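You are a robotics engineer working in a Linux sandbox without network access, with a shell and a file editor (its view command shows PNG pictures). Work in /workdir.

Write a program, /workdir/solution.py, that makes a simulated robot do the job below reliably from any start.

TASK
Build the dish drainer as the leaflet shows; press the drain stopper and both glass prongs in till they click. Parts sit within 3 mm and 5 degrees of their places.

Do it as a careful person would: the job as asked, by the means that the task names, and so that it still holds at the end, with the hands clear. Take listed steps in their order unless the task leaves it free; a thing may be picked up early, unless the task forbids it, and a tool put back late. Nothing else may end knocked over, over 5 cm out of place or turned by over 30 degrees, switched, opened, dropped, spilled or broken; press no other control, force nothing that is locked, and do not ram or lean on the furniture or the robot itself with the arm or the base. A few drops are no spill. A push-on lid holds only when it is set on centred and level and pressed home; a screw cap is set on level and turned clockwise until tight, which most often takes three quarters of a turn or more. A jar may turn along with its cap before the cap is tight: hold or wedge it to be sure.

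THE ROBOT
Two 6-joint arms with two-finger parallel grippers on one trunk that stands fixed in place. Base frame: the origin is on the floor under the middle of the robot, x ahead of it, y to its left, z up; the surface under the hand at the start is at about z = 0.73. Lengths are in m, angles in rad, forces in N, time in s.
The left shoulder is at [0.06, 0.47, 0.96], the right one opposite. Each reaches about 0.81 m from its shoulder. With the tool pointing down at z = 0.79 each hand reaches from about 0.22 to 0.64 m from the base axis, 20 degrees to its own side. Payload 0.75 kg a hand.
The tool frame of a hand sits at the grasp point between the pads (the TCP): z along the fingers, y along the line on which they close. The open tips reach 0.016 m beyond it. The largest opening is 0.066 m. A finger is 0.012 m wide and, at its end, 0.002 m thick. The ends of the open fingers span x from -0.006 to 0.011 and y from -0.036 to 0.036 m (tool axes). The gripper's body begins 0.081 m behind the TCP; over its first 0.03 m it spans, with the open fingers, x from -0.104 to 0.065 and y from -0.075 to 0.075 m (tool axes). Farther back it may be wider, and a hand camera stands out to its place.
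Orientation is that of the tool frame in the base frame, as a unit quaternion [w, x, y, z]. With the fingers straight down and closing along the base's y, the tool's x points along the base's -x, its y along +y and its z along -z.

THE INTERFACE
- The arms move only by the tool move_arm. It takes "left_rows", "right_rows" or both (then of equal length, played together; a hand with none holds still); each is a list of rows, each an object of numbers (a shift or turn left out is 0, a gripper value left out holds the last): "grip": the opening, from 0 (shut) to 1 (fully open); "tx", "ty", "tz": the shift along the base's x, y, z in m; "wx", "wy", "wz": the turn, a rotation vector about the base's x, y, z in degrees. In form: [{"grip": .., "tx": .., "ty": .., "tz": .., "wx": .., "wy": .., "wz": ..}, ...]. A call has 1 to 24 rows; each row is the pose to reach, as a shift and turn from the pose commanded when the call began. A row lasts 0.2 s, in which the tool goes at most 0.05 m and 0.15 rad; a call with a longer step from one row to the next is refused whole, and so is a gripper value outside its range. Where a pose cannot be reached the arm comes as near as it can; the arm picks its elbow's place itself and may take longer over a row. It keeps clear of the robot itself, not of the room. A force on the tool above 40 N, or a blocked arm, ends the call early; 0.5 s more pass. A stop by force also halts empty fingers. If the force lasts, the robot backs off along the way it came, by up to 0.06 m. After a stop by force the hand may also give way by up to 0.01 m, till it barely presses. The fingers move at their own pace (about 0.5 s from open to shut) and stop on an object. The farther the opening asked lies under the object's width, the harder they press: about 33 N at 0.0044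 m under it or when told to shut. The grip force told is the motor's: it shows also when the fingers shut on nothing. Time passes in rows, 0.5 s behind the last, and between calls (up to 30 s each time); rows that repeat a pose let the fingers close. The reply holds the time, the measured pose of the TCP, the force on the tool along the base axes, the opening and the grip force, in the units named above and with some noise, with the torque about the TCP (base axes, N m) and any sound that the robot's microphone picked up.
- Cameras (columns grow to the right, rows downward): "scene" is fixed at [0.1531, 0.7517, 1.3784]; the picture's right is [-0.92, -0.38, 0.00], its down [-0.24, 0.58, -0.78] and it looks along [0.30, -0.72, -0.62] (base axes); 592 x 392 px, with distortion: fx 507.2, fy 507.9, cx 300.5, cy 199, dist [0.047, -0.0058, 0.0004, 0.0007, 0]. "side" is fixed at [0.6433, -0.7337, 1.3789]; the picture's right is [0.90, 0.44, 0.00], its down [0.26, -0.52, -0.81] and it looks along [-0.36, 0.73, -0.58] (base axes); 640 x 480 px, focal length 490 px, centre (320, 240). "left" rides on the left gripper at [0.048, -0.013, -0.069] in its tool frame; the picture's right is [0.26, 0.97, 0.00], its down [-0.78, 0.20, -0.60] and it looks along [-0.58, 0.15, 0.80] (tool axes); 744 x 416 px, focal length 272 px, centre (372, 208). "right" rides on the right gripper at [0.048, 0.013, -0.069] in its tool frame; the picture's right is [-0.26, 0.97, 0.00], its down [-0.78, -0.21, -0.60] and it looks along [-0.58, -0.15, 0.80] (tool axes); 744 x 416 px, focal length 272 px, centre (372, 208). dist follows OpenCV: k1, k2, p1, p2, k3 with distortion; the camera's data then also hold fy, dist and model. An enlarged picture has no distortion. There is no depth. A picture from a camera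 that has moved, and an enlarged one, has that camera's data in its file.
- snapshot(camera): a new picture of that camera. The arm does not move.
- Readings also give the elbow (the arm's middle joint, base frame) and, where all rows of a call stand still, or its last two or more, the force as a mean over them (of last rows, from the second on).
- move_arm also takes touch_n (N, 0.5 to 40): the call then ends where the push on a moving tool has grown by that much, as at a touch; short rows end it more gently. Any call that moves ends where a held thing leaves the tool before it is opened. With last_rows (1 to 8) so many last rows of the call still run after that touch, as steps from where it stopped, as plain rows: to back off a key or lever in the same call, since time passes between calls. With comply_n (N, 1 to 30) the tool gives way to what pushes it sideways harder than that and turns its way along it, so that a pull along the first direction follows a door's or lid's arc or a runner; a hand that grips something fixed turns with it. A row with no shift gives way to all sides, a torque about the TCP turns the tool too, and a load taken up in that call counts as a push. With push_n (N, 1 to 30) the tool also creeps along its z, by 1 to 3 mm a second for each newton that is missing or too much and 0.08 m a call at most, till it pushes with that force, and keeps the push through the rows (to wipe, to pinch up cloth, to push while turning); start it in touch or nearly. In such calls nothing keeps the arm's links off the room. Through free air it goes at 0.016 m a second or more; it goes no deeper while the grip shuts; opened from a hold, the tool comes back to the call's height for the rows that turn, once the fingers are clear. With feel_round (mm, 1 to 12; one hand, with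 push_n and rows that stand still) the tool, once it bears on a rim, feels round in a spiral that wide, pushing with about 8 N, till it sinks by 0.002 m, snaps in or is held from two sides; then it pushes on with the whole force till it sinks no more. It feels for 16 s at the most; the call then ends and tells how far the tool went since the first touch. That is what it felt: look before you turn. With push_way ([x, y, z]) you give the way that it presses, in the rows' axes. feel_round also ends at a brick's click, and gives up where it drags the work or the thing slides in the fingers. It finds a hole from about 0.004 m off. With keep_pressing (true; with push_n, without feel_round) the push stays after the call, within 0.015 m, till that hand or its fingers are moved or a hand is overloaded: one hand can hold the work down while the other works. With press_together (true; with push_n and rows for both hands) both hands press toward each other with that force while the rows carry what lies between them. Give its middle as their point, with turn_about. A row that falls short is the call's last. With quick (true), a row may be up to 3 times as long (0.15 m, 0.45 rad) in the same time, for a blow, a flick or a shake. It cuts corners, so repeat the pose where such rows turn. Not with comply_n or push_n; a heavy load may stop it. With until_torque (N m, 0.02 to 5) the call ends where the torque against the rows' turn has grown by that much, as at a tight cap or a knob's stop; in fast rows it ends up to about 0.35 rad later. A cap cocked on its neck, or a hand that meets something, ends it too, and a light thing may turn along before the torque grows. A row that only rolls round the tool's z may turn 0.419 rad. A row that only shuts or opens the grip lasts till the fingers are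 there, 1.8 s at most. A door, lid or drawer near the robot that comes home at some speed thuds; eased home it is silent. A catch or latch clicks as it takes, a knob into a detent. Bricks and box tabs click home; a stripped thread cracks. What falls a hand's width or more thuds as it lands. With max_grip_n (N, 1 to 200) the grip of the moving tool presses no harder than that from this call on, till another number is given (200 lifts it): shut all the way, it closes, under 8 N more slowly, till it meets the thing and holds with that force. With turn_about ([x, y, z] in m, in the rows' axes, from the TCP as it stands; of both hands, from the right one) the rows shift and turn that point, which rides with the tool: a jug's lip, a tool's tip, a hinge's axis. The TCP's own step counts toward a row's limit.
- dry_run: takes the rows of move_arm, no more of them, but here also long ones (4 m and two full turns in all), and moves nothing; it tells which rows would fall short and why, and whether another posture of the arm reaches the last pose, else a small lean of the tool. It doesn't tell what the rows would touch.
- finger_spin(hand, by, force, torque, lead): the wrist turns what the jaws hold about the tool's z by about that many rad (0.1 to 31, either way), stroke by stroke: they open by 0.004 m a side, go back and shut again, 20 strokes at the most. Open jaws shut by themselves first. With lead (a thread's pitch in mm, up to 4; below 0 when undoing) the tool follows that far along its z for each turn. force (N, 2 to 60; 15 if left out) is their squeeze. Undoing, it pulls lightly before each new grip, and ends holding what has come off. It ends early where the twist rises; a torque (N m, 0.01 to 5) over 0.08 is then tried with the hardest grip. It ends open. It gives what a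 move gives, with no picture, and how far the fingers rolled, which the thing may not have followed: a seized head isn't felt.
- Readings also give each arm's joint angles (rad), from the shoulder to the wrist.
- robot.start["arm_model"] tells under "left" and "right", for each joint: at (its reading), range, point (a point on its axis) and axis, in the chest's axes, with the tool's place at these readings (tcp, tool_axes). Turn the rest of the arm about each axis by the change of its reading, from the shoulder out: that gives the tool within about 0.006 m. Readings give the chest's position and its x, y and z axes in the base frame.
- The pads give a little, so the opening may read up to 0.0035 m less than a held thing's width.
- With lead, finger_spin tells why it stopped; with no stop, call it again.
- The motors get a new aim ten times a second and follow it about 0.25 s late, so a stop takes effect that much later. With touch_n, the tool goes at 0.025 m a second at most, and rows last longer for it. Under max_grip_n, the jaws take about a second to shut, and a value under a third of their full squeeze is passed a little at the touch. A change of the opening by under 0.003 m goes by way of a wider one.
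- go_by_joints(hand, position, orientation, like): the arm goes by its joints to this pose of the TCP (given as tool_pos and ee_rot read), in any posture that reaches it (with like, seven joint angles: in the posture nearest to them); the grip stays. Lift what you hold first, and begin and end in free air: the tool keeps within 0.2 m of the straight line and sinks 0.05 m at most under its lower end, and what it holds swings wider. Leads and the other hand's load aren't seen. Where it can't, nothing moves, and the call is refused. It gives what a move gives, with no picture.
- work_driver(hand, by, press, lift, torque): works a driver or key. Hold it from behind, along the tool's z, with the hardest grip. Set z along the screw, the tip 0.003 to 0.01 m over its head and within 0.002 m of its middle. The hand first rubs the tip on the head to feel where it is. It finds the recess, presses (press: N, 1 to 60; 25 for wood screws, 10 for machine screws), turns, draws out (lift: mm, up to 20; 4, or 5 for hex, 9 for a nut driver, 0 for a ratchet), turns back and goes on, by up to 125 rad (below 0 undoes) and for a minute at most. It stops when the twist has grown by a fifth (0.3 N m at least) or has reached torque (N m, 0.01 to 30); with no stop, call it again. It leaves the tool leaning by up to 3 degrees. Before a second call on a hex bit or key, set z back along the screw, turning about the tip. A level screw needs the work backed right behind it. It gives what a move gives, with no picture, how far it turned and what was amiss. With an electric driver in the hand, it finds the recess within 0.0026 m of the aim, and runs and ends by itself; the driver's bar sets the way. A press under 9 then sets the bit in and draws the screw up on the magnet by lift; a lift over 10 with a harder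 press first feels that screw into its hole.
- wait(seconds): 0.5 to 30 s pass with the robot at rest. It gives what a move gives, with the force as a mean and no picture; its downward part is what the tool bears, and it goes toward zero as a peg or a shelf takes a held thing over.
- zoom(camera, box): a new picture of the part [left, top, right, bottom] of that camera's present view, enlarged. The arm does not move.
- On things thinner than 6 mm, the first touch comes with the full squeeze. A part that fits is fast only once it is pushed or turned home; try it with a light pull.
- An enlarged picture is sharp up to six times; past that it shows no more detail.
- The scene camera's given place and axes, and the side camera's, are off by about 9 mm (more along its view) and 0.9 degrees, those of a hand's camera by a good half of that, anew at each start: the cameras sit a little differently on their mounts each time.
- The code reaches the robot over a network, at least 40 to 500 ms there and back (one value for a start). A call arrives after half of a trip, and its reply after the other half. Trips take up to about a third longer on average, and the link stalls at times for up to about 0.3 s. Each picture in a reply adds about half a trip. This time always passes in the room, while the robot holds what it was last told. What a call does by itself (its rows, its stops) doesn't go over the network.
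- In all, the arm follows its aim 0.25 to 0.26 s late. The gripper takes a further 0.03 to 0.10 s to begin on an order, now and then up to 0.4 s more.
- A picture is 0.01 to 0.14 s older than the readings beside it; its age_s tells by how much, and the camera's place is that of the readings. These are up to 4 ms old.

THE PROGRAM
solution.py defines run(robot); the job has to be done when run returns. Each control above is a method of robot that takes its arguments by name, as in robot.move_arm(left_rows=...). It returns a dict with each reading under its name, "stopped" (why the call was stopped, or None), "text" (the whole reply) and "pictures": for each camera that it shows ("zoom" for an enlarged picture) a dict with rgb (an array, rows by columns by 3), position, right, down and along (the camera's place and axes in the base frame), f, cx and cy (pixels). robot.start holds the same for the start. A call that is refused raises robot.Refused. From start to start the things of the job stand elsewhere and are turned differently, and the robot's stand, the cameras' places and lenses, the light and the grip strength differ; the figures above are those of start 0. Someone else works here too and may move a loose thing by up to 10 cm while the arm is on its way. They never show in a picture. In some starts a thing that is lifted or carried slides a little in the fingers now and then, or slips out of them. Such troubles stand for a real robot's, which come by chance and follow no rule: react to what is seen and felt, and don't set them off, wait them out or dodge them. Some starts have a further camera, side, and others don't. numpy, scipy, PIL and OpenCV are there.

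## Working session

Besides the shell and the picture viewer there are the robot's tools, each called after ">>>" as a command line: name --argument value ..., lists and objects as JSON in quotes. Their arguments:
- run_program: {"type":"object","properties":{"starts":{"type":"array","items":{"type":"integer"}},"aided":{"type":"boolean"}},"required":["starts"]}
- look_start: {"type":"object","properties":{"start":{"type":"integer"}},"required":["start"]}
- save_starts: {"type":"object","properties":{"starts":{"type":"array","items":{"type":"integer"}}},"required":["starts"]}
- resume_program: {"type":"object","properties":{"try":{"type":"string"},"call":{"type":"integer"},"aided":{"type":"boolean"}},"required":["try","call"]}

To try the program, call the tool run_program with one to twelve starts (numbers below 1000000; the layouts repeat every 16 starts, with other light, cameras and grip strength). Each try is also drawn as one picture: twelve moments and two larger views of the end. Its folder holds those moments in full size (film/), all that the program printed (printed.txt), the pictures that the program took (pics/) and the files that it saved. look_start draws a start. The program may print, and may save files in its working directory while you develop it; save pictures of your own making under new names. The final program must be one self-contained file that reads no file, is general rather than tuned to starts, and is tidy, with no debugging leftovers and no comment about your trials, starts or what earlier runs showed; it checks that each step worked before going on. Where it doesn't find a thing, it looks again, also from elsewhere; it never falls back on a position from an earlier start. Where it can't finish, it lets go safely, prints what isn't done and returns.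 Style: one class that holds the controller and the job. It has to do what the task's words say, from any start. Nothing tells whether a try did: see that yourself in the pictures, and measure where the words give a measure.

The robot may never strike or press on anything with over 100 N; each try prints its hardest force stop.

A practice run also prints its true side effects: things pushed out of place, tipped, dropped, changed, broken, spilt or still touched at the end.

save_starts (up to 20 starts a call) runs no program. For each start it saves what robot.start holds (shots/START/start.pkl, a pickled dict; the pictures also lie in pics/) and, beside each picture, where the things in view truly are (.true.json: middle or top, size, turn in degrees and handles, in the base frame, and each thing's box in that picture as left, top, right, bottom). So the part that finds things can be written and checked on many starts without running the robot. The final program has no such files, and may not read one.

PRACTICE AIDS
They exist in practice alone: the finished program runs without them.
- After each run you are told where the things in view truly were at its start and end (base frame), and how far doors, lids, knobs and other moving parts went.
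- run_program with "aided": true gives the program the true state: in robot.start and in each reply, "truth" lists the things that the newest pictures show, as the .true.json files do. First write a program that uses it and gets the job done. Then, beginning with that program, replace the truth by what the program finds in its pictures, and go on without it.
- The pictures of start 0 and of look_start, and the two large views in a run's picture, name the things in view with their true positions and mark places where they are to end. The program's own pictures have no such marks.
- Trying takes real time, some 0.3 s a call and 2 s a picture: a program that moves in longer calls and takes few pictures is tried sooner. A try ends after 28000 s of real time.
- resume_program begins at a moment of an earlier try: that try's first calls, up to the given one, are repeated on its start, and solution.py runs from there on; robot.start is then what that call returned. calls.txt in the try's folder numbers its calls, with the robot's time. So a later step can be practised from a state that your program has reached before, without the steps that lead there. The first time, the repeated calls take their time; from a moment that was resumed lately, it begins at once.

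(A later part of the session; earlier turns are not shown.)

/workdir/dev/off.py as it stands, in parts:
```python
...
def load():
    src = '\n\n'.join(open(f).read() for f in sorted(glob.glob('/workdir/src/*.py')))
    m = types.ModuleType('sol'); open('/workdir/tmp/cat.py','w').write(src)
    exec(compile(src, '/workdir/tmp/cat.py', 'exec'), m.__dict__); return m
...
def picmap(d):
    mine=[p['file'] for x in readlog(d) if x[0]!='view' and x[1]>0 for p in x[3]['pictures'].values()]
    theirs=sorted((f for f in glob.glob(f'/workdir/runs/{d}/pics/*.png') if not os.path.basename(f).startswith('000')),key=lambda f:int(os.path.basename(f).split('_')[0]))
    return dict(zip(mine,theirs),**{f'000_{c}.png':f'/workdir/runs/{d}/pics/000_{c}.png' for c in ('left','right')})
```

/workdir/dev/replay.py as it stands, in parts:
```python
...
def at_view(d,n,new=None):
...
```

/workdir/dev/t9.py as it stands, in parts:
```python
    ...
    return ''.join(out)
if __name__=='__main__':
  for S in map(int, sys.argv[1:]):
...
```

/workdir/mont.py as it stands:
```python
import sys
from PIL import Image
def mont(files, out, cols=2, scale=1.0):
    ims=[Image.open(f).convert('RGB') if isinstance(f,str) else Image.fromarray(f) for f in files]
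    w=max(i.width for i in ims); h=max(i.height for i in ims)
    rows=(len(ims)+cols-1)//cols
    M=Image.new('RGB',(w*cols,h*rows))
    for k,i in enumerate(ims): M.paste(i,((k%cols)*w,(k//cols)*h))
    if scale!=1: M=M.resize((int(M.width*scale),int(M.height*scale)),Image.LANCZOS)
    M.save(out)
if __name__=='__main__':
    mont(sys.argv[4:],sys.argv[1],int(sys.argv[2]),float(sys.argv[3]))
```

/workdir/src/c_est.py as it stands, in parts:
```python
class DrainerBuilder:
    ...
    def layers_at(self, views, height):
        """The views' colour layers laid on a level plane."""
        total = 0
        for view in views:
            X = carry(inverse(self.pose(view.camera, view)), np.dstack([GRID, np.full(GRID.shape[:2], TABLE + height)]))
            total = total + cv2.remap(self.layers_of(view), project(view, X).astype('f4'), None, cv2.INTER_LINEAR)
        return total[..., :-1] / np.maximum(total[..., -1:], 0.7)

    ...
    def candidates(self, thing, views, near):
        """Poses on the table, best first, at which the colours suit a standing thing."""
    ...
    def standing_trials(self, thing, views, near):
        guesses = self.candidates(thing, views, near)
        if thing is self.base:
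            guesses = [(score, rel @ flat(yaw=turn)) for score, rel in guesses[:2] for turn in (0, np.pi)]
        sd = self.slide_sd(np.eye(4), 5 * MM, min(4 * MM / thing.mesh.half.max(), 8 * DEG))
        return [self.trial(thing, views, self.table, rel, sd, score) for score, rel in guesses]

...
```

View /workdir/tmp/a.png

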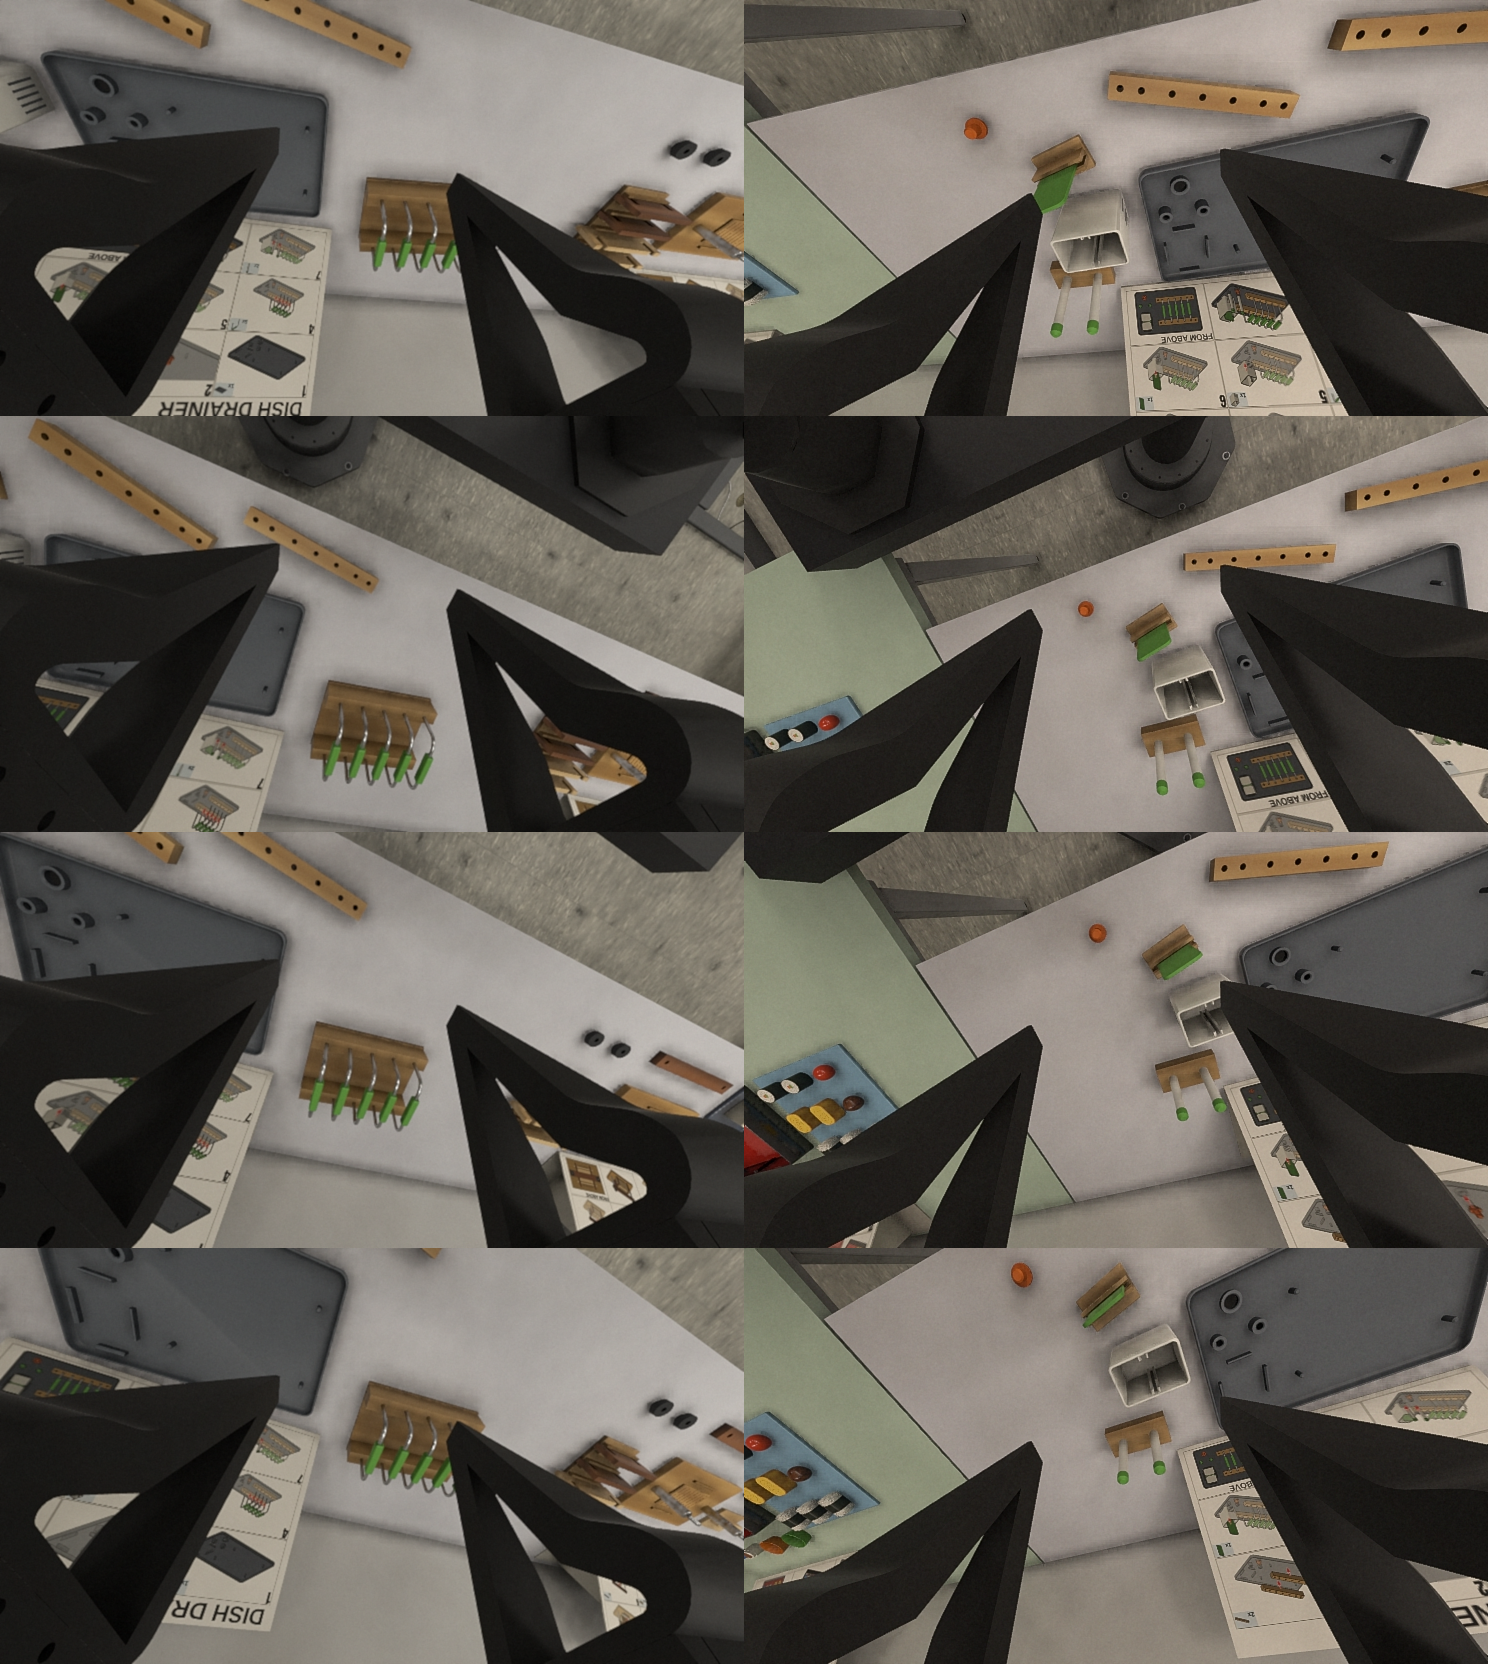

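```bash
cd /workdir/dev; cat > t60.py <<'E'
from replay import *
m,b,views=at_view(sys.argv[1],int(sys.argv[2]),load())
print(len(views))
for s,rel in b.candidates(b.base,views,None): print('cand %.3f'%s,rel[:2,3].round(3),round(np.degrees(np.arctan2(rel[1,0],rel[0,0]))))
fit=b.fit
def f(v,t):
    r=fit(v,t); print('    fit',[i for i,x in enumerate(views) if x is v],v.arm.name,'%.2f/%d'%r); return r
b.fit=f
for t in b.standing_trials(b.base,views,None): print('trial %.3f %.3f'%(t.support,t.merit),t.rel[:2,3].round(3),round(np.degrees(np.arctan2(t.rel[1,0],t.rel[0,0]))))
L=b.layers_at(views,0.019)
mont([np.dstack([(L[...,3]*255).astype(np.uint8)]*3)[::-1,::-1].repeat(3,0).repeat(3,1)],'/workdir/tmp/a.png',1)
E
python3 t60.py 031_start209 12; grep -n "TABLE_BOX\|TRUNK_BOX" ../src/a_geo.py
```

```text
8
cand 0.510 [ 0.208 -0.416] 90
cand 0.506 [ 0.208 -0.196] 90
cand 0.484 [0.532 0.028] 95
cand 0.405 [ 0.216 -0.54 ] 90
    fit [3] right 0.27/285
    fit [5] right 0.30/223
    fit [3] right 0.31/269
    fit [5] right 0.29/260
    fit [3] right 0.30/238
    fit [1] right 0.72/222
    fit [3] right 0.29/268
    fit [1] right 0.54/200
trial 0.281 0.791 [ 0.208 -0.416] 90
trial 0.299 0.809 [ 0.208 -0.416] -90
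trial 0.504 1.010 [ 0.208 -0.196] 90
trial 0.393 0.899 [ 0.208 -0.196] -90
103:TABLE_BOX = flat(0.6, 0, TABLE - 0.5), np.array([2, 2, 0.5])
104:TRUNK_BOX = flat(0, 0, 0.6), np.array([0.18, 0.7, 0.225])
```

View /workdir/tmp/a.png

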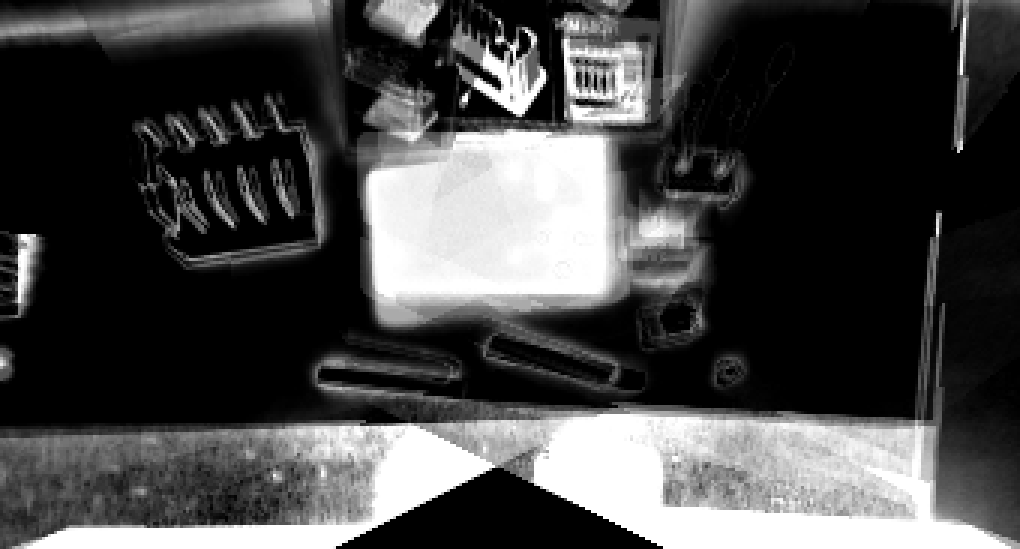

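```bash
cd /workdir; cat runs/030_start203/printed.txt; grep -n -i "stop" runs/030_start203/calls.txt | cut -c1-200 | head -20; wc -l runs/030_start203/calls.txt; awk 'NR>=560 && NR<=700' runs/030_start203/calls.txt | cut -c1-90 | head -5; ls runs/030_start203/film; cat src/d_move.py
```

```text
Setback: the base is not where it was
Setback: the base is not where it was
Setback: the base is not where it was
Setback: the base is not where it was
Setback: the base is not where it was
Setback: the divider is not where it was
Setback: stopped in row 6 (left hand): the force on the tool passed its limit at 40 N (the readings are from after the stop); the commanded pose is now the measured one
Setback: stopped in row 6 (left hand): the force on the tool passed its limit at 40 N (the readings are from after the stop); the commanded pose is now the measured one
Setback: stopped in row 5 (left hand): the force on the tool passed its limit at 40 N (the readings are from after the stop); the commanded pose is now the measured one
Setback: stopped in row 6 (left hand): the force on the tool passed its limit at 40 N (the readings are from after the stop); the commanded pose is now the measured one
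Setback: stopped in row 4 (left hand): the force on the tool passed its limit at 40 N (the readings are from after the stop); the commanded pose is now the measured one
Setback: the divider is not where it was
Setback: the divider is not in sight
Not fitted: divider, prong, prong
672 runs/030_start203/calls.txt
560 979.0 s move_arm
561 984.8 s move_arm
562 985.3 s snapshot
563 987.6 s move_arm
564 989.0 s move_arm
00_0s.png
01_41s.png
02_88s.png
03_130s.png
04_185s.png
05_294s.png
06_406s.png
07_623s.png
08_729s.png
09_857s.png
10_1062s.png
11_1224s.png
    # ------------------------------------------------------------ moving

    def joints_to(self, arm, T):
        """The joint readings at which the tool truly has the pose T, or comes nearest to it."""
        q = joints_for(arm.shoulder, T)
        for _ in range(3):
            read = T @ inverse(self.tool_chain(arm, q)[0]) @ forward(arm.shoulder, q)[0]
            q = joints_for(arm.shoulder, drawn_in(arm.shoulder, read, REACH))
        q[4] = min(q[4], WRIST_BEND)
        return q

    def play(self, arm, commands, opening):
        """Plays up to 24 joint commands as rows. Returns what went amiss, and raises where a held part is gone."""
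        grip = {} if opening is None else {'grip': float(np.clip(opening / OPENING, 0, 1))}
        origin = forward(arm.shoulder, arm.command)[0]
        steps = [gap(origin, forward(arm.shoulder, q)[0]) / [1, 1, 1, DEG, DEG, DEG] for q in commands]
        rows = [dict(zip(('tx', 'ty', 'tz', 'wx', 'wy', 'wz'), step.tolist()), **grip) for step in steps]
        try:
            reply = self.robot.move_arm(**{arm.name + '_rows': rows})
        except self.robot.Refused as refusal:
            return str(refusal)
        self.take_readings(reply)
        arm.command = commands[-1]
        trouble = reply['stopped'] or next((key for key in reply if 'out of reach' in key), '')
        if trouble:
            arm.command, arm.lead = arm.q, np.zeros(6)
        for hand in self.arms:
            if hand.held and (hand.opening < MM or 'left the tool' in trouble and hand is arm):
                kind = hand.held.kind
                self.lose(hand.held)
                raise RuntimeError('the %s slipped out of the fingers' % kind)
        return trouble

    def send(self, arm, commands, opening):
        """Plays any number of joint commands, with more rows where they lie far apart. Raises where they fall short."""
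        dense = [arm.command]
        for q in commands:
            step = gap(forward(arm.shoulder, dense[-1])[0], forward(arm.shoulder, q)[0])
            dense.extend(np.linspace(dense[-1], q, 2 + int(max(norm(step[:3]) / 0.045, norm(step[3:]) / 0.14)))[1:])
        for first in range(1, len(dense), 24):
            trouble = self.play(arm, dense[first:first + 24], opening)
            if trouble:
                raise RuntimeError(trouble)

    def follow(self, arm, waypoints, pace=0.035, opening=None, push=None):
        """Moves through joint waypoints at a pace per row, leading each joint by its friction.

        With push, the hand may touch something, and ends up pressing down with about that many newtons.
        """
        Q = np.array([arm.q, *waypoints])
        poses = [forward(arm.shoulder, q)[0] for q in Q]
        steps = np.array([gap(a, b) for a, b in zip(poses, poses[1:])])
        lengths = np.max([norm(steps[:, :3]), 0.28 * norm(steps[:, 3:]), 0.15 * np.abs(np.diff(Q, axis=0)).max(1)], 0)
        clock = np.r_[0, np.cumsum(lengths / pace + 1e-9)]
        ticks = np.linspace(0, clock[-1], 2 + int(clock[-1]))
        path = np.array([np.interp(ticks, clock, joint) for joint in Q.T]).T
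        commands = []
        for q, change in zip(path, np.diff(path, axis=0, append=path[-1:])):
            arm.lead = np.clip(arm.lead + 10 * change, -FRICTION_LAG, FRICTION_LAG)
            commands.append(q + arm.lead)
        if push:
            point = self.pose(arm.held or arm)[:3, 3]
            commands = list(commands - push * SOFTNESS * jacobian(arm.shoulder, arm.q, point)[2])
        far = int(lengths.sum() > 0.02)
        self.send(arm, commands + commands[-1:] * far, opening)
        if push is None:
            arm.command = arm.command + (1 if far else 0.6) * (arm.q + arm.lead - arm.command)

    def straight(self, arm, start, goal):
        step = gap(start, goal)
        shares = np.linspace(0, 1, 2 + int(norm(step[:3]) / 0.012))[1:]
        return [self.joints_to(arm, moved(start, share * step)) for share in shares]

    def line(self, arm, goal, pace=0.02, opening=None, push=None):
        self.follow(arm, self.straight(arm, self.pose(arm), goal), pace, opening, push)

    def steer(self, arm, goal, slack=0.8 * DEG, push=None):
        """A small, exact move. Shoulder and elbow stick, so they are not reversed for a slight tilt."""
        step = self.joints_to(arm, goal) - arm.q
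        J = jacobian(arm.shoulder, arm.q, self.pose(arm.held or arm)[:3, 3])
        weights, wanted, free = np.array([1, 1, 0.3, 0.03, 0.03, 0.1]), J @ step, np.ones(6)
        for joint in (2, 1):
            if step[joint] * arm.lead[joint] <= 0:
                fewer = free * (np.arange(6) != joint)
                trial = np.linalg.lstsq(weights[:, None] * J * fewer, weights * wanted, rcond=1e-9)[0]
                miss = J @ trial - wanted
                if norm(miss[3:]) < slack and abs(miss[2]) < 1.5 * MM:
                    step, free = trial, fewer
        self.follow(arm, [arm.q + step], 0.006, push=push)

    def relax(self, arm):
        """Takes all load off the joints, so that the hand stays put when it lets go."""
        arm.lead = np.zeros(6)
        self.play(arm, np.linspace(arm.command, arm.q, 3)[1:], None)

    def set_grip(self, arm, opening):
        """Works the fingers, once more if a stop may have halted them."""
        if self.play(arm, [arm.command], opening):
            self.play(arm, [arm.command], opening)

    # ------------------------------------------------------------ keeping clear

    def balls(self, arm, q):
        """Balls in the base frame that cover an arm's hand, its forearm and what it holds."""
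        T, _, places = forward(arm.shoulder, q)
        hand = self.carried_balls(arm)
        return np.vstack([np.c_[carry(T, hand[:, :3]), hand[:, 3]],
                          np.c_[np.linspace(places[2], places[3], 7), np.full(7, 0.045)]])

    def carried_balls(self, arm):
        balls = hand_balls(arm.opening, arm.side)
        if arm.held:
            corners = carry(self.in_hand(arm), arm.held.mesh.corners)
            balls = np.vstack([balls, np.c_[corners, np.full(8, 3 * MM)]])
        return balls

    def in_hand(self, arm):
        return inverse(self.pose(arm)) @ self.pose(arm.held)

    def solids(self, thing):
        """Boxes that cover a thing."""
        return boxes_on(self.pose(thing), HOOP_BOXES) if thing.kind == 'hoop' else [self.box(thing)]

    def obstacles(self, but=()):
        standing = [t for t in self.located() if not self.is_held(t) and not any(t is b for b in but)]
        return self.fixtures + [box for thing in standing for box in self.solids(thing)]

    def trunk_for(self, arm, T):
        """The robot keeps its commands clear of its trunk: the box that this amounts to for a tool near T."""
        q = self.joints_to(arm, T)
        command = forward(arm.shoulder, q + FRICTION_LAG)[0]
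        return self.tool_chain(arm, q)[0] @ inverse(command) @ TRUNK_BOX[0], TRUNK_BOX[1]

    def crowding(self, poses, balls, boxes, margin):
        """A cost for tool poses at which the hand's balls come near to boxes."""
        centres = carry(poses, balls[..., :3])
        room = np.min([box_distance(centres, box) for box in boxes], 0) - balls[..., 3]
        return tightness(room, margin).max(-1)

    def elbow_room(self, arm, waypoints, posture=None):
        """The least distance on a way to the other arm, as it stands or in another posture."""
        far = self.balls(self.other(arm), self.other(arm).q if posture is None else posture)
        near = np.vstack([self.balls(arm, q) for q in waypoints])
        return (cdist(near[:, :3], far[:, :3]) - near[:, 3:] - far[:, 3]).min()

    def route(self, arm, goal, descend=True):
        """Joint waypoints to a pose, or to a place over it. Long ways lead over the top of everything."""
        start, balls, boxes = self.pose(arm), self.carried_balls(arm), self.obstacles()
        levels = [0.15, 0.2, 0.29] + [0, 0.1] * bool(norm((goal - start)[:2, 3]) < 0.1)
        options = []
        for level in TABLE + np.array(levels):
            up, over = (raised(T, max(level - (carry(T, balls[:, :3])[:, 2] - balls[:, 3]).min(), 0))
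                        for T in (start, goal))
            up, over = (drawn_in(arm.shoulder, high, max(0.565, norm(wrist_of(low) - arm.shoulder)))
                        for high, low in ((up, start), (over, goal)))
            across = np.linspace(self.joints_to(arm, up), self.joints_to(arm, over), 16)
            poses = np.array([self.tool_chain(arm, q)[0] for q in across])
            options.append((self.crowding(poses, balls, boxes, 0.03).max() + 0.5 * level, level, up, over, across))
        _, _, up, over, across = min(options, key=lambda option: option[:2])
        return self.straight(arm, start, up) + list(across[1:]) + self.straight(arm, over, goal if descend else over)

    def travel(self, arm, goal, opening=None, descend=True):
        """Goes to a pose, after parking the other arm if that is in the way or would be hemmed in."""
        other, way = self.other(arm), self.route(arm, goal, descend)
        if self.elbow_room(arm, way) < 0.04 or self.elbow_room(other, self.way_out(other), way[-1]) < 0.015:
            self.park(other)
            way = self.route(arm, goal, descend)
        self.follow(arm, way, 0.028 if arm.held else 0.04, opening)

    def approach(self, arm, *poses):
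        """Brings the open hand to just short of the first of some poses, with the other arm clear of them all."""
        if self.elbow_room(arm, [self.joints_to(arm, T) for T in poses]) < 0.05:
            self.park(self.other(arm))
        self.travel(arm, poses[0] @ STANDOFF, OPENING)

    def way_out(self, arm):
        return self.route(arm, frame((0.36, 0.42 * arm.side, 1.03), attitude(0, 0)))

    def back_away(self, arm):
        """Takes a short step away from the other arm."""
        start, balls = self.pose(arm), self.carried_balls(arm)
        poses = np.array([frame(0.05 * np.divide(d, norm(d))) @ start
                          for d in product((-1, 0, 1), (-1, 0, 1), (0, 1)) if any(d)])
        room = [self.elbow_room(arm, [self.joints_to(arm, T)]) for T in poses]
        cost = self.crowding(np.array([poses, (poses + start) / 2]), balls, self.obstacles(), 0.02).sum(0)
        self.line(arm, poses[np.argmin(cost + 0.1 * strain(arm.shoulder, poses) - 20 * np.array(room))])

    def park(self, arm):
        """Takes an arm out to its own side. Where the arms hem each other in, the freer one goes first."""
        def room(arm):
            return self.elbow_room(arm, self.way_out(arm))

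        other = self.other(arm)
        if room(arm) < 0.06 and not other.held and (arm.held or room(other) > room(arm)):
            self.park(other)
        for _ in range(5):
            if arm.held or room(arm) > 0.06:
                break
            self.back_away(arm)
        if room(arm) < 0.015:
            raise RuntimeError('the arms are in the way of each other')
        self.follow(arm, self.way_out(arm))

    def go_to_any(self, arm, poses):
        """Takes the open hand to the first of some poses that it can get to past the other arm, if there is one."""
        for T in poses:
            way = self.route(arm, T)
            if self.elbow_room(arm, way) > 0.03:
                if norm(way[-1] - arm.q) > 0.08:
                    self.follow(arm, way, 0.04, OPENING)
                return True
        return False

    def watch(self, arm, points, distance, tilt, avoid=(), unlike=()):
        """Brings a free hand to where its camera has a clear sight of the points.

        It keeps away from the other arm and from that arm's postures in avoid, and from the poses in unlike.
        """
        sight = np.array([-0.37, 0.14 * arm.side, 0.92])
        distances = (0.17, 0.2, 0.24, 0.28, 0.33, 0.4, 0.5)
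        choices = np.array(list(product(range(0, 360, 15), range(-30, 50, 15), distances)))
        poses = np.array([frame(points.mean(0), attitude(h, t)) @ frame(-d * sight - arm.camera.rel[:3, 3])
                          for h, t, d in choices])
        cost = strain(arm.shoulder, poses) + np.abs(choices[:, 1] - tilt) / 50 + 8 * np.abs(choices[:, 2] - distance)
        poses, cost = poses[cost < 6], cost[cost < 6]
        if not len(poses):
            return False
        balls, other = hand_balls(OPENING, arm.side), self.other(arm)
        far = np.vstack([self.balls(other, q) for q in [other.q, *avoid]])
        cost += self.crowding(poses, balls, self.obstacles(), 0.05) ** 2
        eyes = (poses @ arm.camera.rel)[:, None, :3, 3]
        rays = points + np.linspace(0.06, 0.9, 22)[:, None, None, None] * (eyes - points)
        for thing in self.located():
            if not self.is_held(thing) and box_distance(points, self.box(thing)).min() > 0:
                hidden = (box_distance(rays, self.box(thing)) < 4 * MM).any(0).mean(1)
                cost += hidden * (0.5 if thing.kind == 'hoop' else 2)
        for k in np.argsort(cost)[:150]:
            room = (norm(carry(poses[k], balls[:, :3])[:, None] - far[:, :3]) - balls[:, 3:] - far[:, 3]).min()
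            blocked = (norm(rays[:, k, :, None] - far[:, :3]) < far[:, 3]).any((0, 2)).mean()
            cost[k] += 10 * max(1 - room / 0.07, 0) ** 2 + 2 * blocked - 100
        for T in unlike:
            cost += 1.5 * np.exp(-(norm(((poses - T) @ arm.camera.rel)[:, :3, 3]) / 0.08) ** 2)
        best = poses[np.argsort(cost)[:12]]
        if self.go_to_any(arm, best):
            return True
        self.park(arm)
        return self.go_to_any(arm, best)
```

```bash
cd /workdir; awk '$2>=760' runs/030_start203/calls.txt | awk '{printf "%s:%d%s ", $1,$2,substr($4,1,1)}'; echo; ls runs/030_start203/pics/*.png | sed 's/.*\///' | sort -n | tail -110 | tr '\n' ' '; cat runs/030_start203/pics/002_left.json
```

```text
460:760m 461:761m 462:762m 463:764m 464:767m 465:768s 466:768s 467:772m 468:773s 469:776m 470:777s 471:782m 472:782s 473:785s 474:789m 475:790s 476:790s 477:794m 478:794s 479:798m 480:798s 481:803m 482:804s 483:806s 484:811m 485:811s 486:812s 487:815m 488:815s 489:819m 490:820s 491:825m 492:825s 493:827s 494:831m 495:832s 496:833s 497:836m 498:836s 499:840m 500:840s 501:845m 502:846s 503:848s 504:852m 505:852s 506:853s 507:856m 508:857s 509:860m 510:861s 511:866m 512:866s 513:869s 514:871m 515:872m 516:874m 517:876m 518:877s 519:879m 520:880m 521:882m 522:885m 523:885s 524:888m 525:888s 526:892m 527:892s 528:898m 529:899s 530:904m 531:904s 532:907m 533:908s 534:915m 535:915s 536:919m 537:920s 538:922m 539:923s 540:927m 541:928s 542:931m 543:931s 544:934m 545:934s 546:936m 547:937s 548:939m 549:940s 550:942m 551:942s 552:949m 553:950s 554:955m 555:955s 556:959m 557:959s 558:967m 559:973m 560:979m 561:984m 562:985s 563:987m 564:989m 565:990m 566:992m 567:996m 568:996s 569:998m 570:1000m 571:1001m 572:1003m 573:1007m 574:1007s 575:1009m 576:1011m 577:1012m 578:1015m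 579:1022m 580:1023m 581:1024s 582:1026m 583:1028m 584:1029m 585:1032m 586:1035m 587:1035s 588:1038m 589:1039m 590:1040m 591:1042m 592:1048m 593:1052m 594:1053s 595:1054m 596:1055m 597:1058m 598:1062m 599:1062s 600:1065m 601:1065s 602:1068m 603:1068s 604:1074m 605:1074s 606:1079m 607:1080s 608:1082m 609:1083s 610:1090m 611:1090s 612:1095m 613:1096s 614:1098m 615:1098s 616:1105m 617:1105s 618:1111m 619:1113m 620:1114s 621:1116m 622:1116s 623:1119m 624:1119s 625:1121m 626:1122s 627:1124m 628:1125s 629:1132m 630:1132s 631:1135m 632:1135s 633:1138m 634:1139s 635:1142m 636:1142s 637:1145m 638:1146s 639:1149m 640:1149s 641:1156m 642:1157s 643:1160m 644:1160s 645:1162m 646:1163s 647:1165m 648:1165s 649:1168m 650:1168s 651:1170m 652:1171s 653:1178m 654:1179s 655:1181m 656:1182s 657:1185m 658:1185s 659:1188m 660:1189s 661:1192m 662:1192s 663:1195m 664:1196s 665:1204m 666:1204s 667:1207m 668:1208s 669:1211m 670:1212s 671:1219m 672:1223m 
420_right.png 429_right.png 432_left.png 433_right.png 440_zoom.png 441_right.png 445_zoom.png 446_right.png 456_zoom.png 457_right.png 459_right.png 461_right.png 469_right.png 472_left.png 473_right.png 477_zoom.png 478_right.png 484_zoom.png 485_right.png 517_left.png 518_right.png 520_left.png 522_left.png 524_left.png 525_right.png 527_left.png 528_right.png 530_left.png 532_left.png 534_left.png 535_right.png 538_left.png 539_right.png 541_left.png 543_left.png 545_left.png 546_right.png 548_left.png 549_right.png 551_left.png 553_left.png 555_left.png 556_right.png 558_left.png 559_right.png 562_left.png 564_left.png 566_left.png 567_right.png 572_right.png 577_right.png 579_right.png 581_left.png 583_right.png 586_right.png 588_left.png 590_right.png 592_right.png 594_left.png 596_left.png 598_right.png 600_left.png 602_right.png 604_left.png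 606_right.png 608_left.png 611_left.png 613_right.png 618_left.png 624_left.png 631_left.png 638_left.png 644_left.png 651_right.png 657_left.png 659_left.png 661_right.png 663_right.png 665_right.png 667_left.png 669_right.png 671_right.png 673_left.png 675_left.png 678_right.png 680_left.png 683_right.png 685_left.png 687_right.png 689_left.png 691_right.png 693_left.png 695_right.png 697_left.png 699_right.png 701_left.png 703_right.png 705_left.png 707_right.png 709_left.png 711_right.png 714_left.png 716_right.png 718_left.png 720_right.png 722_left.png 724_right.png 726_left.png 728_left.png 730_right.png {"position": [0.3, 0.1819, 1.1526], "right": [-0.4086, 0.9089, 0.0837], "down": [0.8813, 0.369, 0.2953], "along": [0.2376, 0.1944, -0.9517], "f": 272.3, "cx": 372.0, "cy": 208.0, "age_s": 0.019}
```

```bash
cd /workdir/dev; cat > raw.py <<'E'
"raw.py RUN cols scale calls... (runs without a log)"
from off import *
from PIL import Image
def rawmap(d):
    calls=[l.split() for l in open(f'/workdir/runs/{d}/calls.txt')]
    mine=[(int(c[0]),float(c[1])) for c in calls if len(c)>3 and c[3] in('snapshot','zoom')]
    theirs=sorted((f for f in glob.glob(f'/workdir/runs/{d}/pics/*.png') if not os.path.basename(f).startswith('000')),key=lambda f:int(os.path.basename(f).split('_')[0]))
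    return {n:(t,f) for (n,t),f in zip(mine,theirs)}
if __name__=='__main__':
    R=rawmap(sys.argv[1]); ims=[]
    for n in map(int,sys.argv[4:]):
        n=min(R,key=lambda k:abs(k-n)); t,f=R[n]; im=np.array(Image.open(f).convert('RGB')).astype('f4')
        im=np.clip(im*min(2.5,200/np.percentile(im,95)),0,255).astype(np.uint8); s=float(sys.argv[3])
        im=cv2.resize(im,(int(744*s),int(416*s)),interpolation=cv2.INTER_AREA); cv2.putText(im,'%d %ds %s'%(n,t,os.path.basename(f)),(3,12),0,.45,(255,255,0)); ims.append(im)
    mont(ims,'/workdir/tmp/a.png',int(sys.argv[2]))
E
python3 raw.py 030_start203 3 0.75 433 434 465 466 468 470 472 473 475 476 485 486
```

```text
(no output)
```

View /workdir/tmp/a.png

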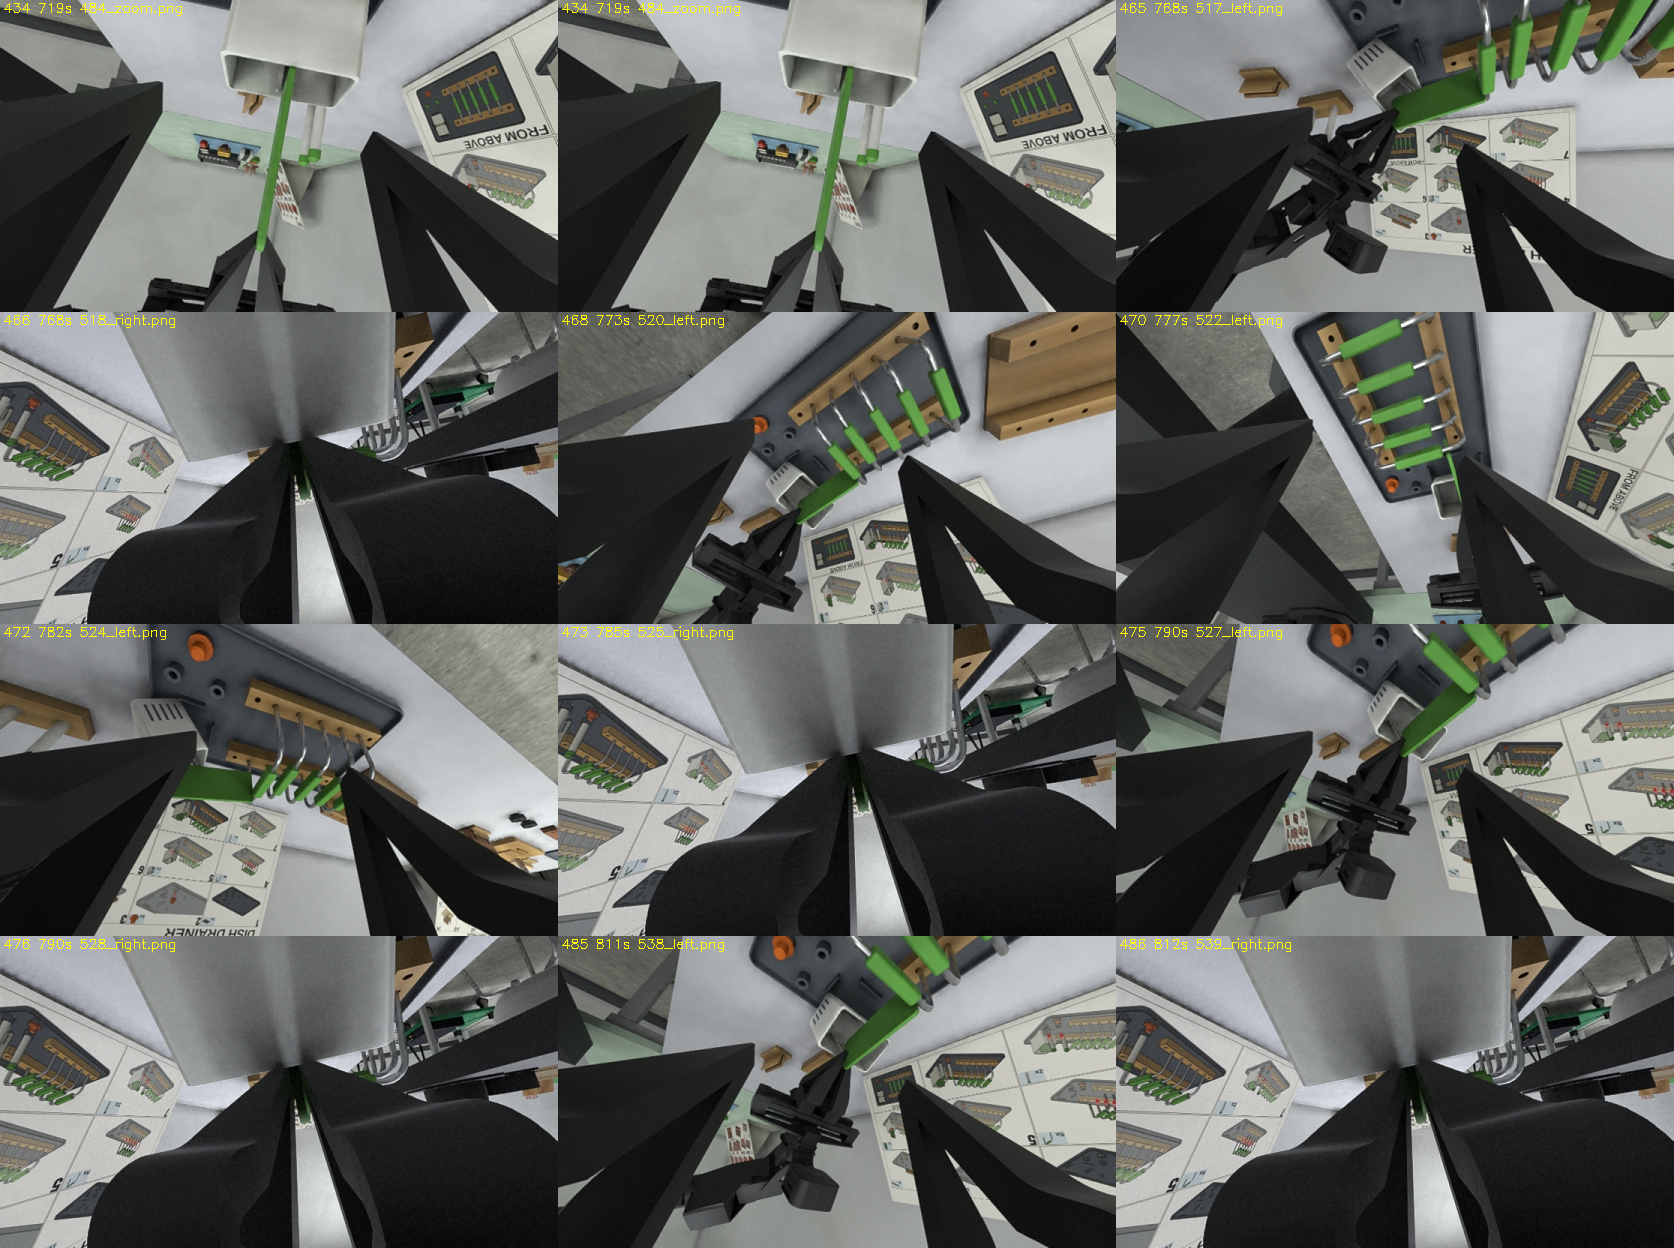

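```bash
cd /workdir/dev; awk '$2>=670 && $2<=770' ../runs/030_start203/calls.txt | awk '{printf "%s:%.1f%s ", $1,$2,substr($4,1,1)}'; python3 raw.py 030_start203 2 1.1 423 424 427 428 434 435; sed -n '/^STEPS/,$p' ../src/a_geo.py
```

```text
403:671.2m 404:672.6m 405:673.9m 406:676.3m 407:676.7z 408:677.4s 409:683.4m 410:683.8s 411:686.0m 412:686.5s 413:688.3m 414:689.9m 415:691.5m 416:692.9m 417:694.3m 418:697.2m 419:697.7s 420:702.3m 421:704.5m 422:705.0s 423:705.6s 424:707.8m 425:709.4m 426:710.8m 427:711.2z 428:711.9s 429:713.6m 430:715.0m 431:716.4m 432:717.8m 433:719.1m 434:719.6z 435:720.3s 436:722.2m 437:723.5m 438:724.9m 439:726.3m 440:727.7m 441:729.1m 442:730.5m 443:731.8m 444:733.2m 445:734.6m 446:736.3m 447:738.1m 448:739.9m 449:741.6m 450:743.4m 451:745.0m 452:746.6m 453:748.3m 454:750.0m 455:751.7m 456:753.3m 457:754.9m 458:756.7m 459:758.5m 460:760.0m 461:761.4m 462:762.8m 463:764.2m 464:767.6m 465:768.0s 466:768.7s STEPS = ([('stopper', (*DRAIN, 10), 7)] + [('rail', (*p, 8), 14) for p in RAILS]
         + [('hoop', (RAILS[0][0] + x, 0, 8), 22) for x in HOOP_HOLES]
         + [('cup', (*CUP, 8), 10.5), ('divider', (*CUP, 11), 84)] + [('prong', (*p, 10), 14) for p in SOCKETS])
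# The round parts, which are also those that click.
ROUND = ('stopper', 'prong')
# The paint by which a part that has fallen over is spotted.
TELLTALE = {'stopper': 'orange', 'rail': 'wood', 'hoop': 'green', 'divider': 'green', 'prong': 'green'}

# Ways to hold each part, the best first: height of the pads, their largest shift along the part,
# width between them, opening on approach (all mm), heading and largest tilt (degrees).
HOLDS = {'stopper': [(20.5, 0, 14, 36, 0, 15), (22, 0, 14, 36, 0, 40)],
         'rail': [(14, 60, 24, 38, 0, 35)],
         'hoop': [(98.5, 19, 12, 24, 90, 70)],
         'cup': [(78, 24, 56, 66, 90, 45)],
         'divider': [(99, 12, 4, 24, 0, 50), (96, 0, 49, 64, 90, 20)],
         'prong': [(104.5, 0, 16, 34, 0, 45)]}
# The same for taking a part from its side, with the hand's turn from upright (tilt, lean) and how far
# the pads stay short of the part's middle. These serve to pick a part up or pass it on, not to fit it.
SIDE_HOLDS = {'stopper': [(20, 0, 14, 30, 0, 45, 90, 0, 2), (7, 0, 25, 40, 0, 45, 110, 0, 2)],
              'rail': [(11, 60, 22, 38, 0, 30, 0, 90, 3)],
              'hoop': [(95, 19, 14, 30, 90, 45, 0, 90, 3)],
              'divider': [(45, 0, 49, 64, 90, 30, 90, 0, 6)],
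              'prong': [(60, 0, 14, 30, 0, 45, 90, 0, 3)]}

# Poses of a part's middle at which it may change hands.
MEETINGS = np.array([frame((0.36, 0, 0.99), Rotation.from_euler('ZYX', angles, degrees=True).as_matrix())
                     for angles in product(range(0, 360, 15), range(-90, 91, 30), range(-90, 91, 45))])

# Rounds of places to look over the table from: x, y to the hand's own side, heading, tilt.
LOOKOUTS = [[(0.32, 0.2, 10, -20), (0.38, 0.26, 10, -10), (0.44, 0.2, 10, 0)],
            [(0.52, 0.3, -20, 0), (0.5, 0.42, 30, -5), (0.33, 0.38, -20, -20)]]


def hold_rows(model, rank, height, farthest, width, opening, heading, most, side_tilt=0, side_lean=0, short=0):
    """For each hold of one sort: tool pose in the part's axes, width, opening, cost, and if it serves for fitting."""
    upright = not (side_tilt or side_lean)
    shifts = np.unique(np.linspace(-farthest, farthest, 5 if upright else 3))
    for shift, tilt, side in product(shifts, range(-most, most + 1, 5 if upright else 15), [1] if upright else [-1, 1]):
        pads = np.array([0, 0, height]) + shift * attitude(heading, 0)[:, 0]
        tool = frame(pads * MM, attitude(heading, tilt + side * side_tilt, side * side_lean))
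        # A part that is held off its middle swings this far if the grip gives.
        swing = np.arctan2(abs(shift), abs(height - model.middle[2] / MM))
        cost = 0.25 * (tilt / min(most, 55)) ** 2 + 0.4 * swing + 0.22 * rank + (not upright)
        yield tool @ frame(-PAD - [0, 0, short * MM]), width * MM, opening * MM, cost, upright


def all_holds(kind, model):
    """A part's holds, the spins that leave it the same, and the leans with which a hold may be taken."""
    rows = [row for sorts in (HOLDS[kind], SIDE_HOLDS.get(kind, [])) for rank, sort in enumerate(sorts)
            for row in hold_rows(model, rank, *sort)]
    tools, width, opening, cost, upright = map(np.array, zip(*rows))
    angles = np.array([0, -12, 12, -21, 21, -30, 30] if kind == 'rail' else [0])
    pads = frame((0, 0, HOLDS[kind][0][0] * MM))
    return Record(tools=tools, width=width, opening=opening, cost=cost, upright=upright,
                  spins=np.array([flat(yaw=a * DEG) for a in range(0, 360, 30 if kind in ROUND else 180)]),
                  leans=np.array([pads @ frame((0, 0, 0.14 * MM * abs(a)), rot((a * DEG, 0, 0))) @ inverse(pads)
                                  for a in angles]),
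                  lean_cost=np.abs(angles) / 18, passes=None)


def new_seat(kind, parent, rel, depth):
    return Record(kind=kind, parent=parent, rel=rel, depth=depth, lift=0.1 if kind == 'hoop' else depth + 0.03,
                  part=None, slides=0, fills=0)


def seats_on(parent, listed):
    return [new_seat(kind, parent, frame(np.array(place) * MM), depth * MM) for kind, place, depth in listed]
```

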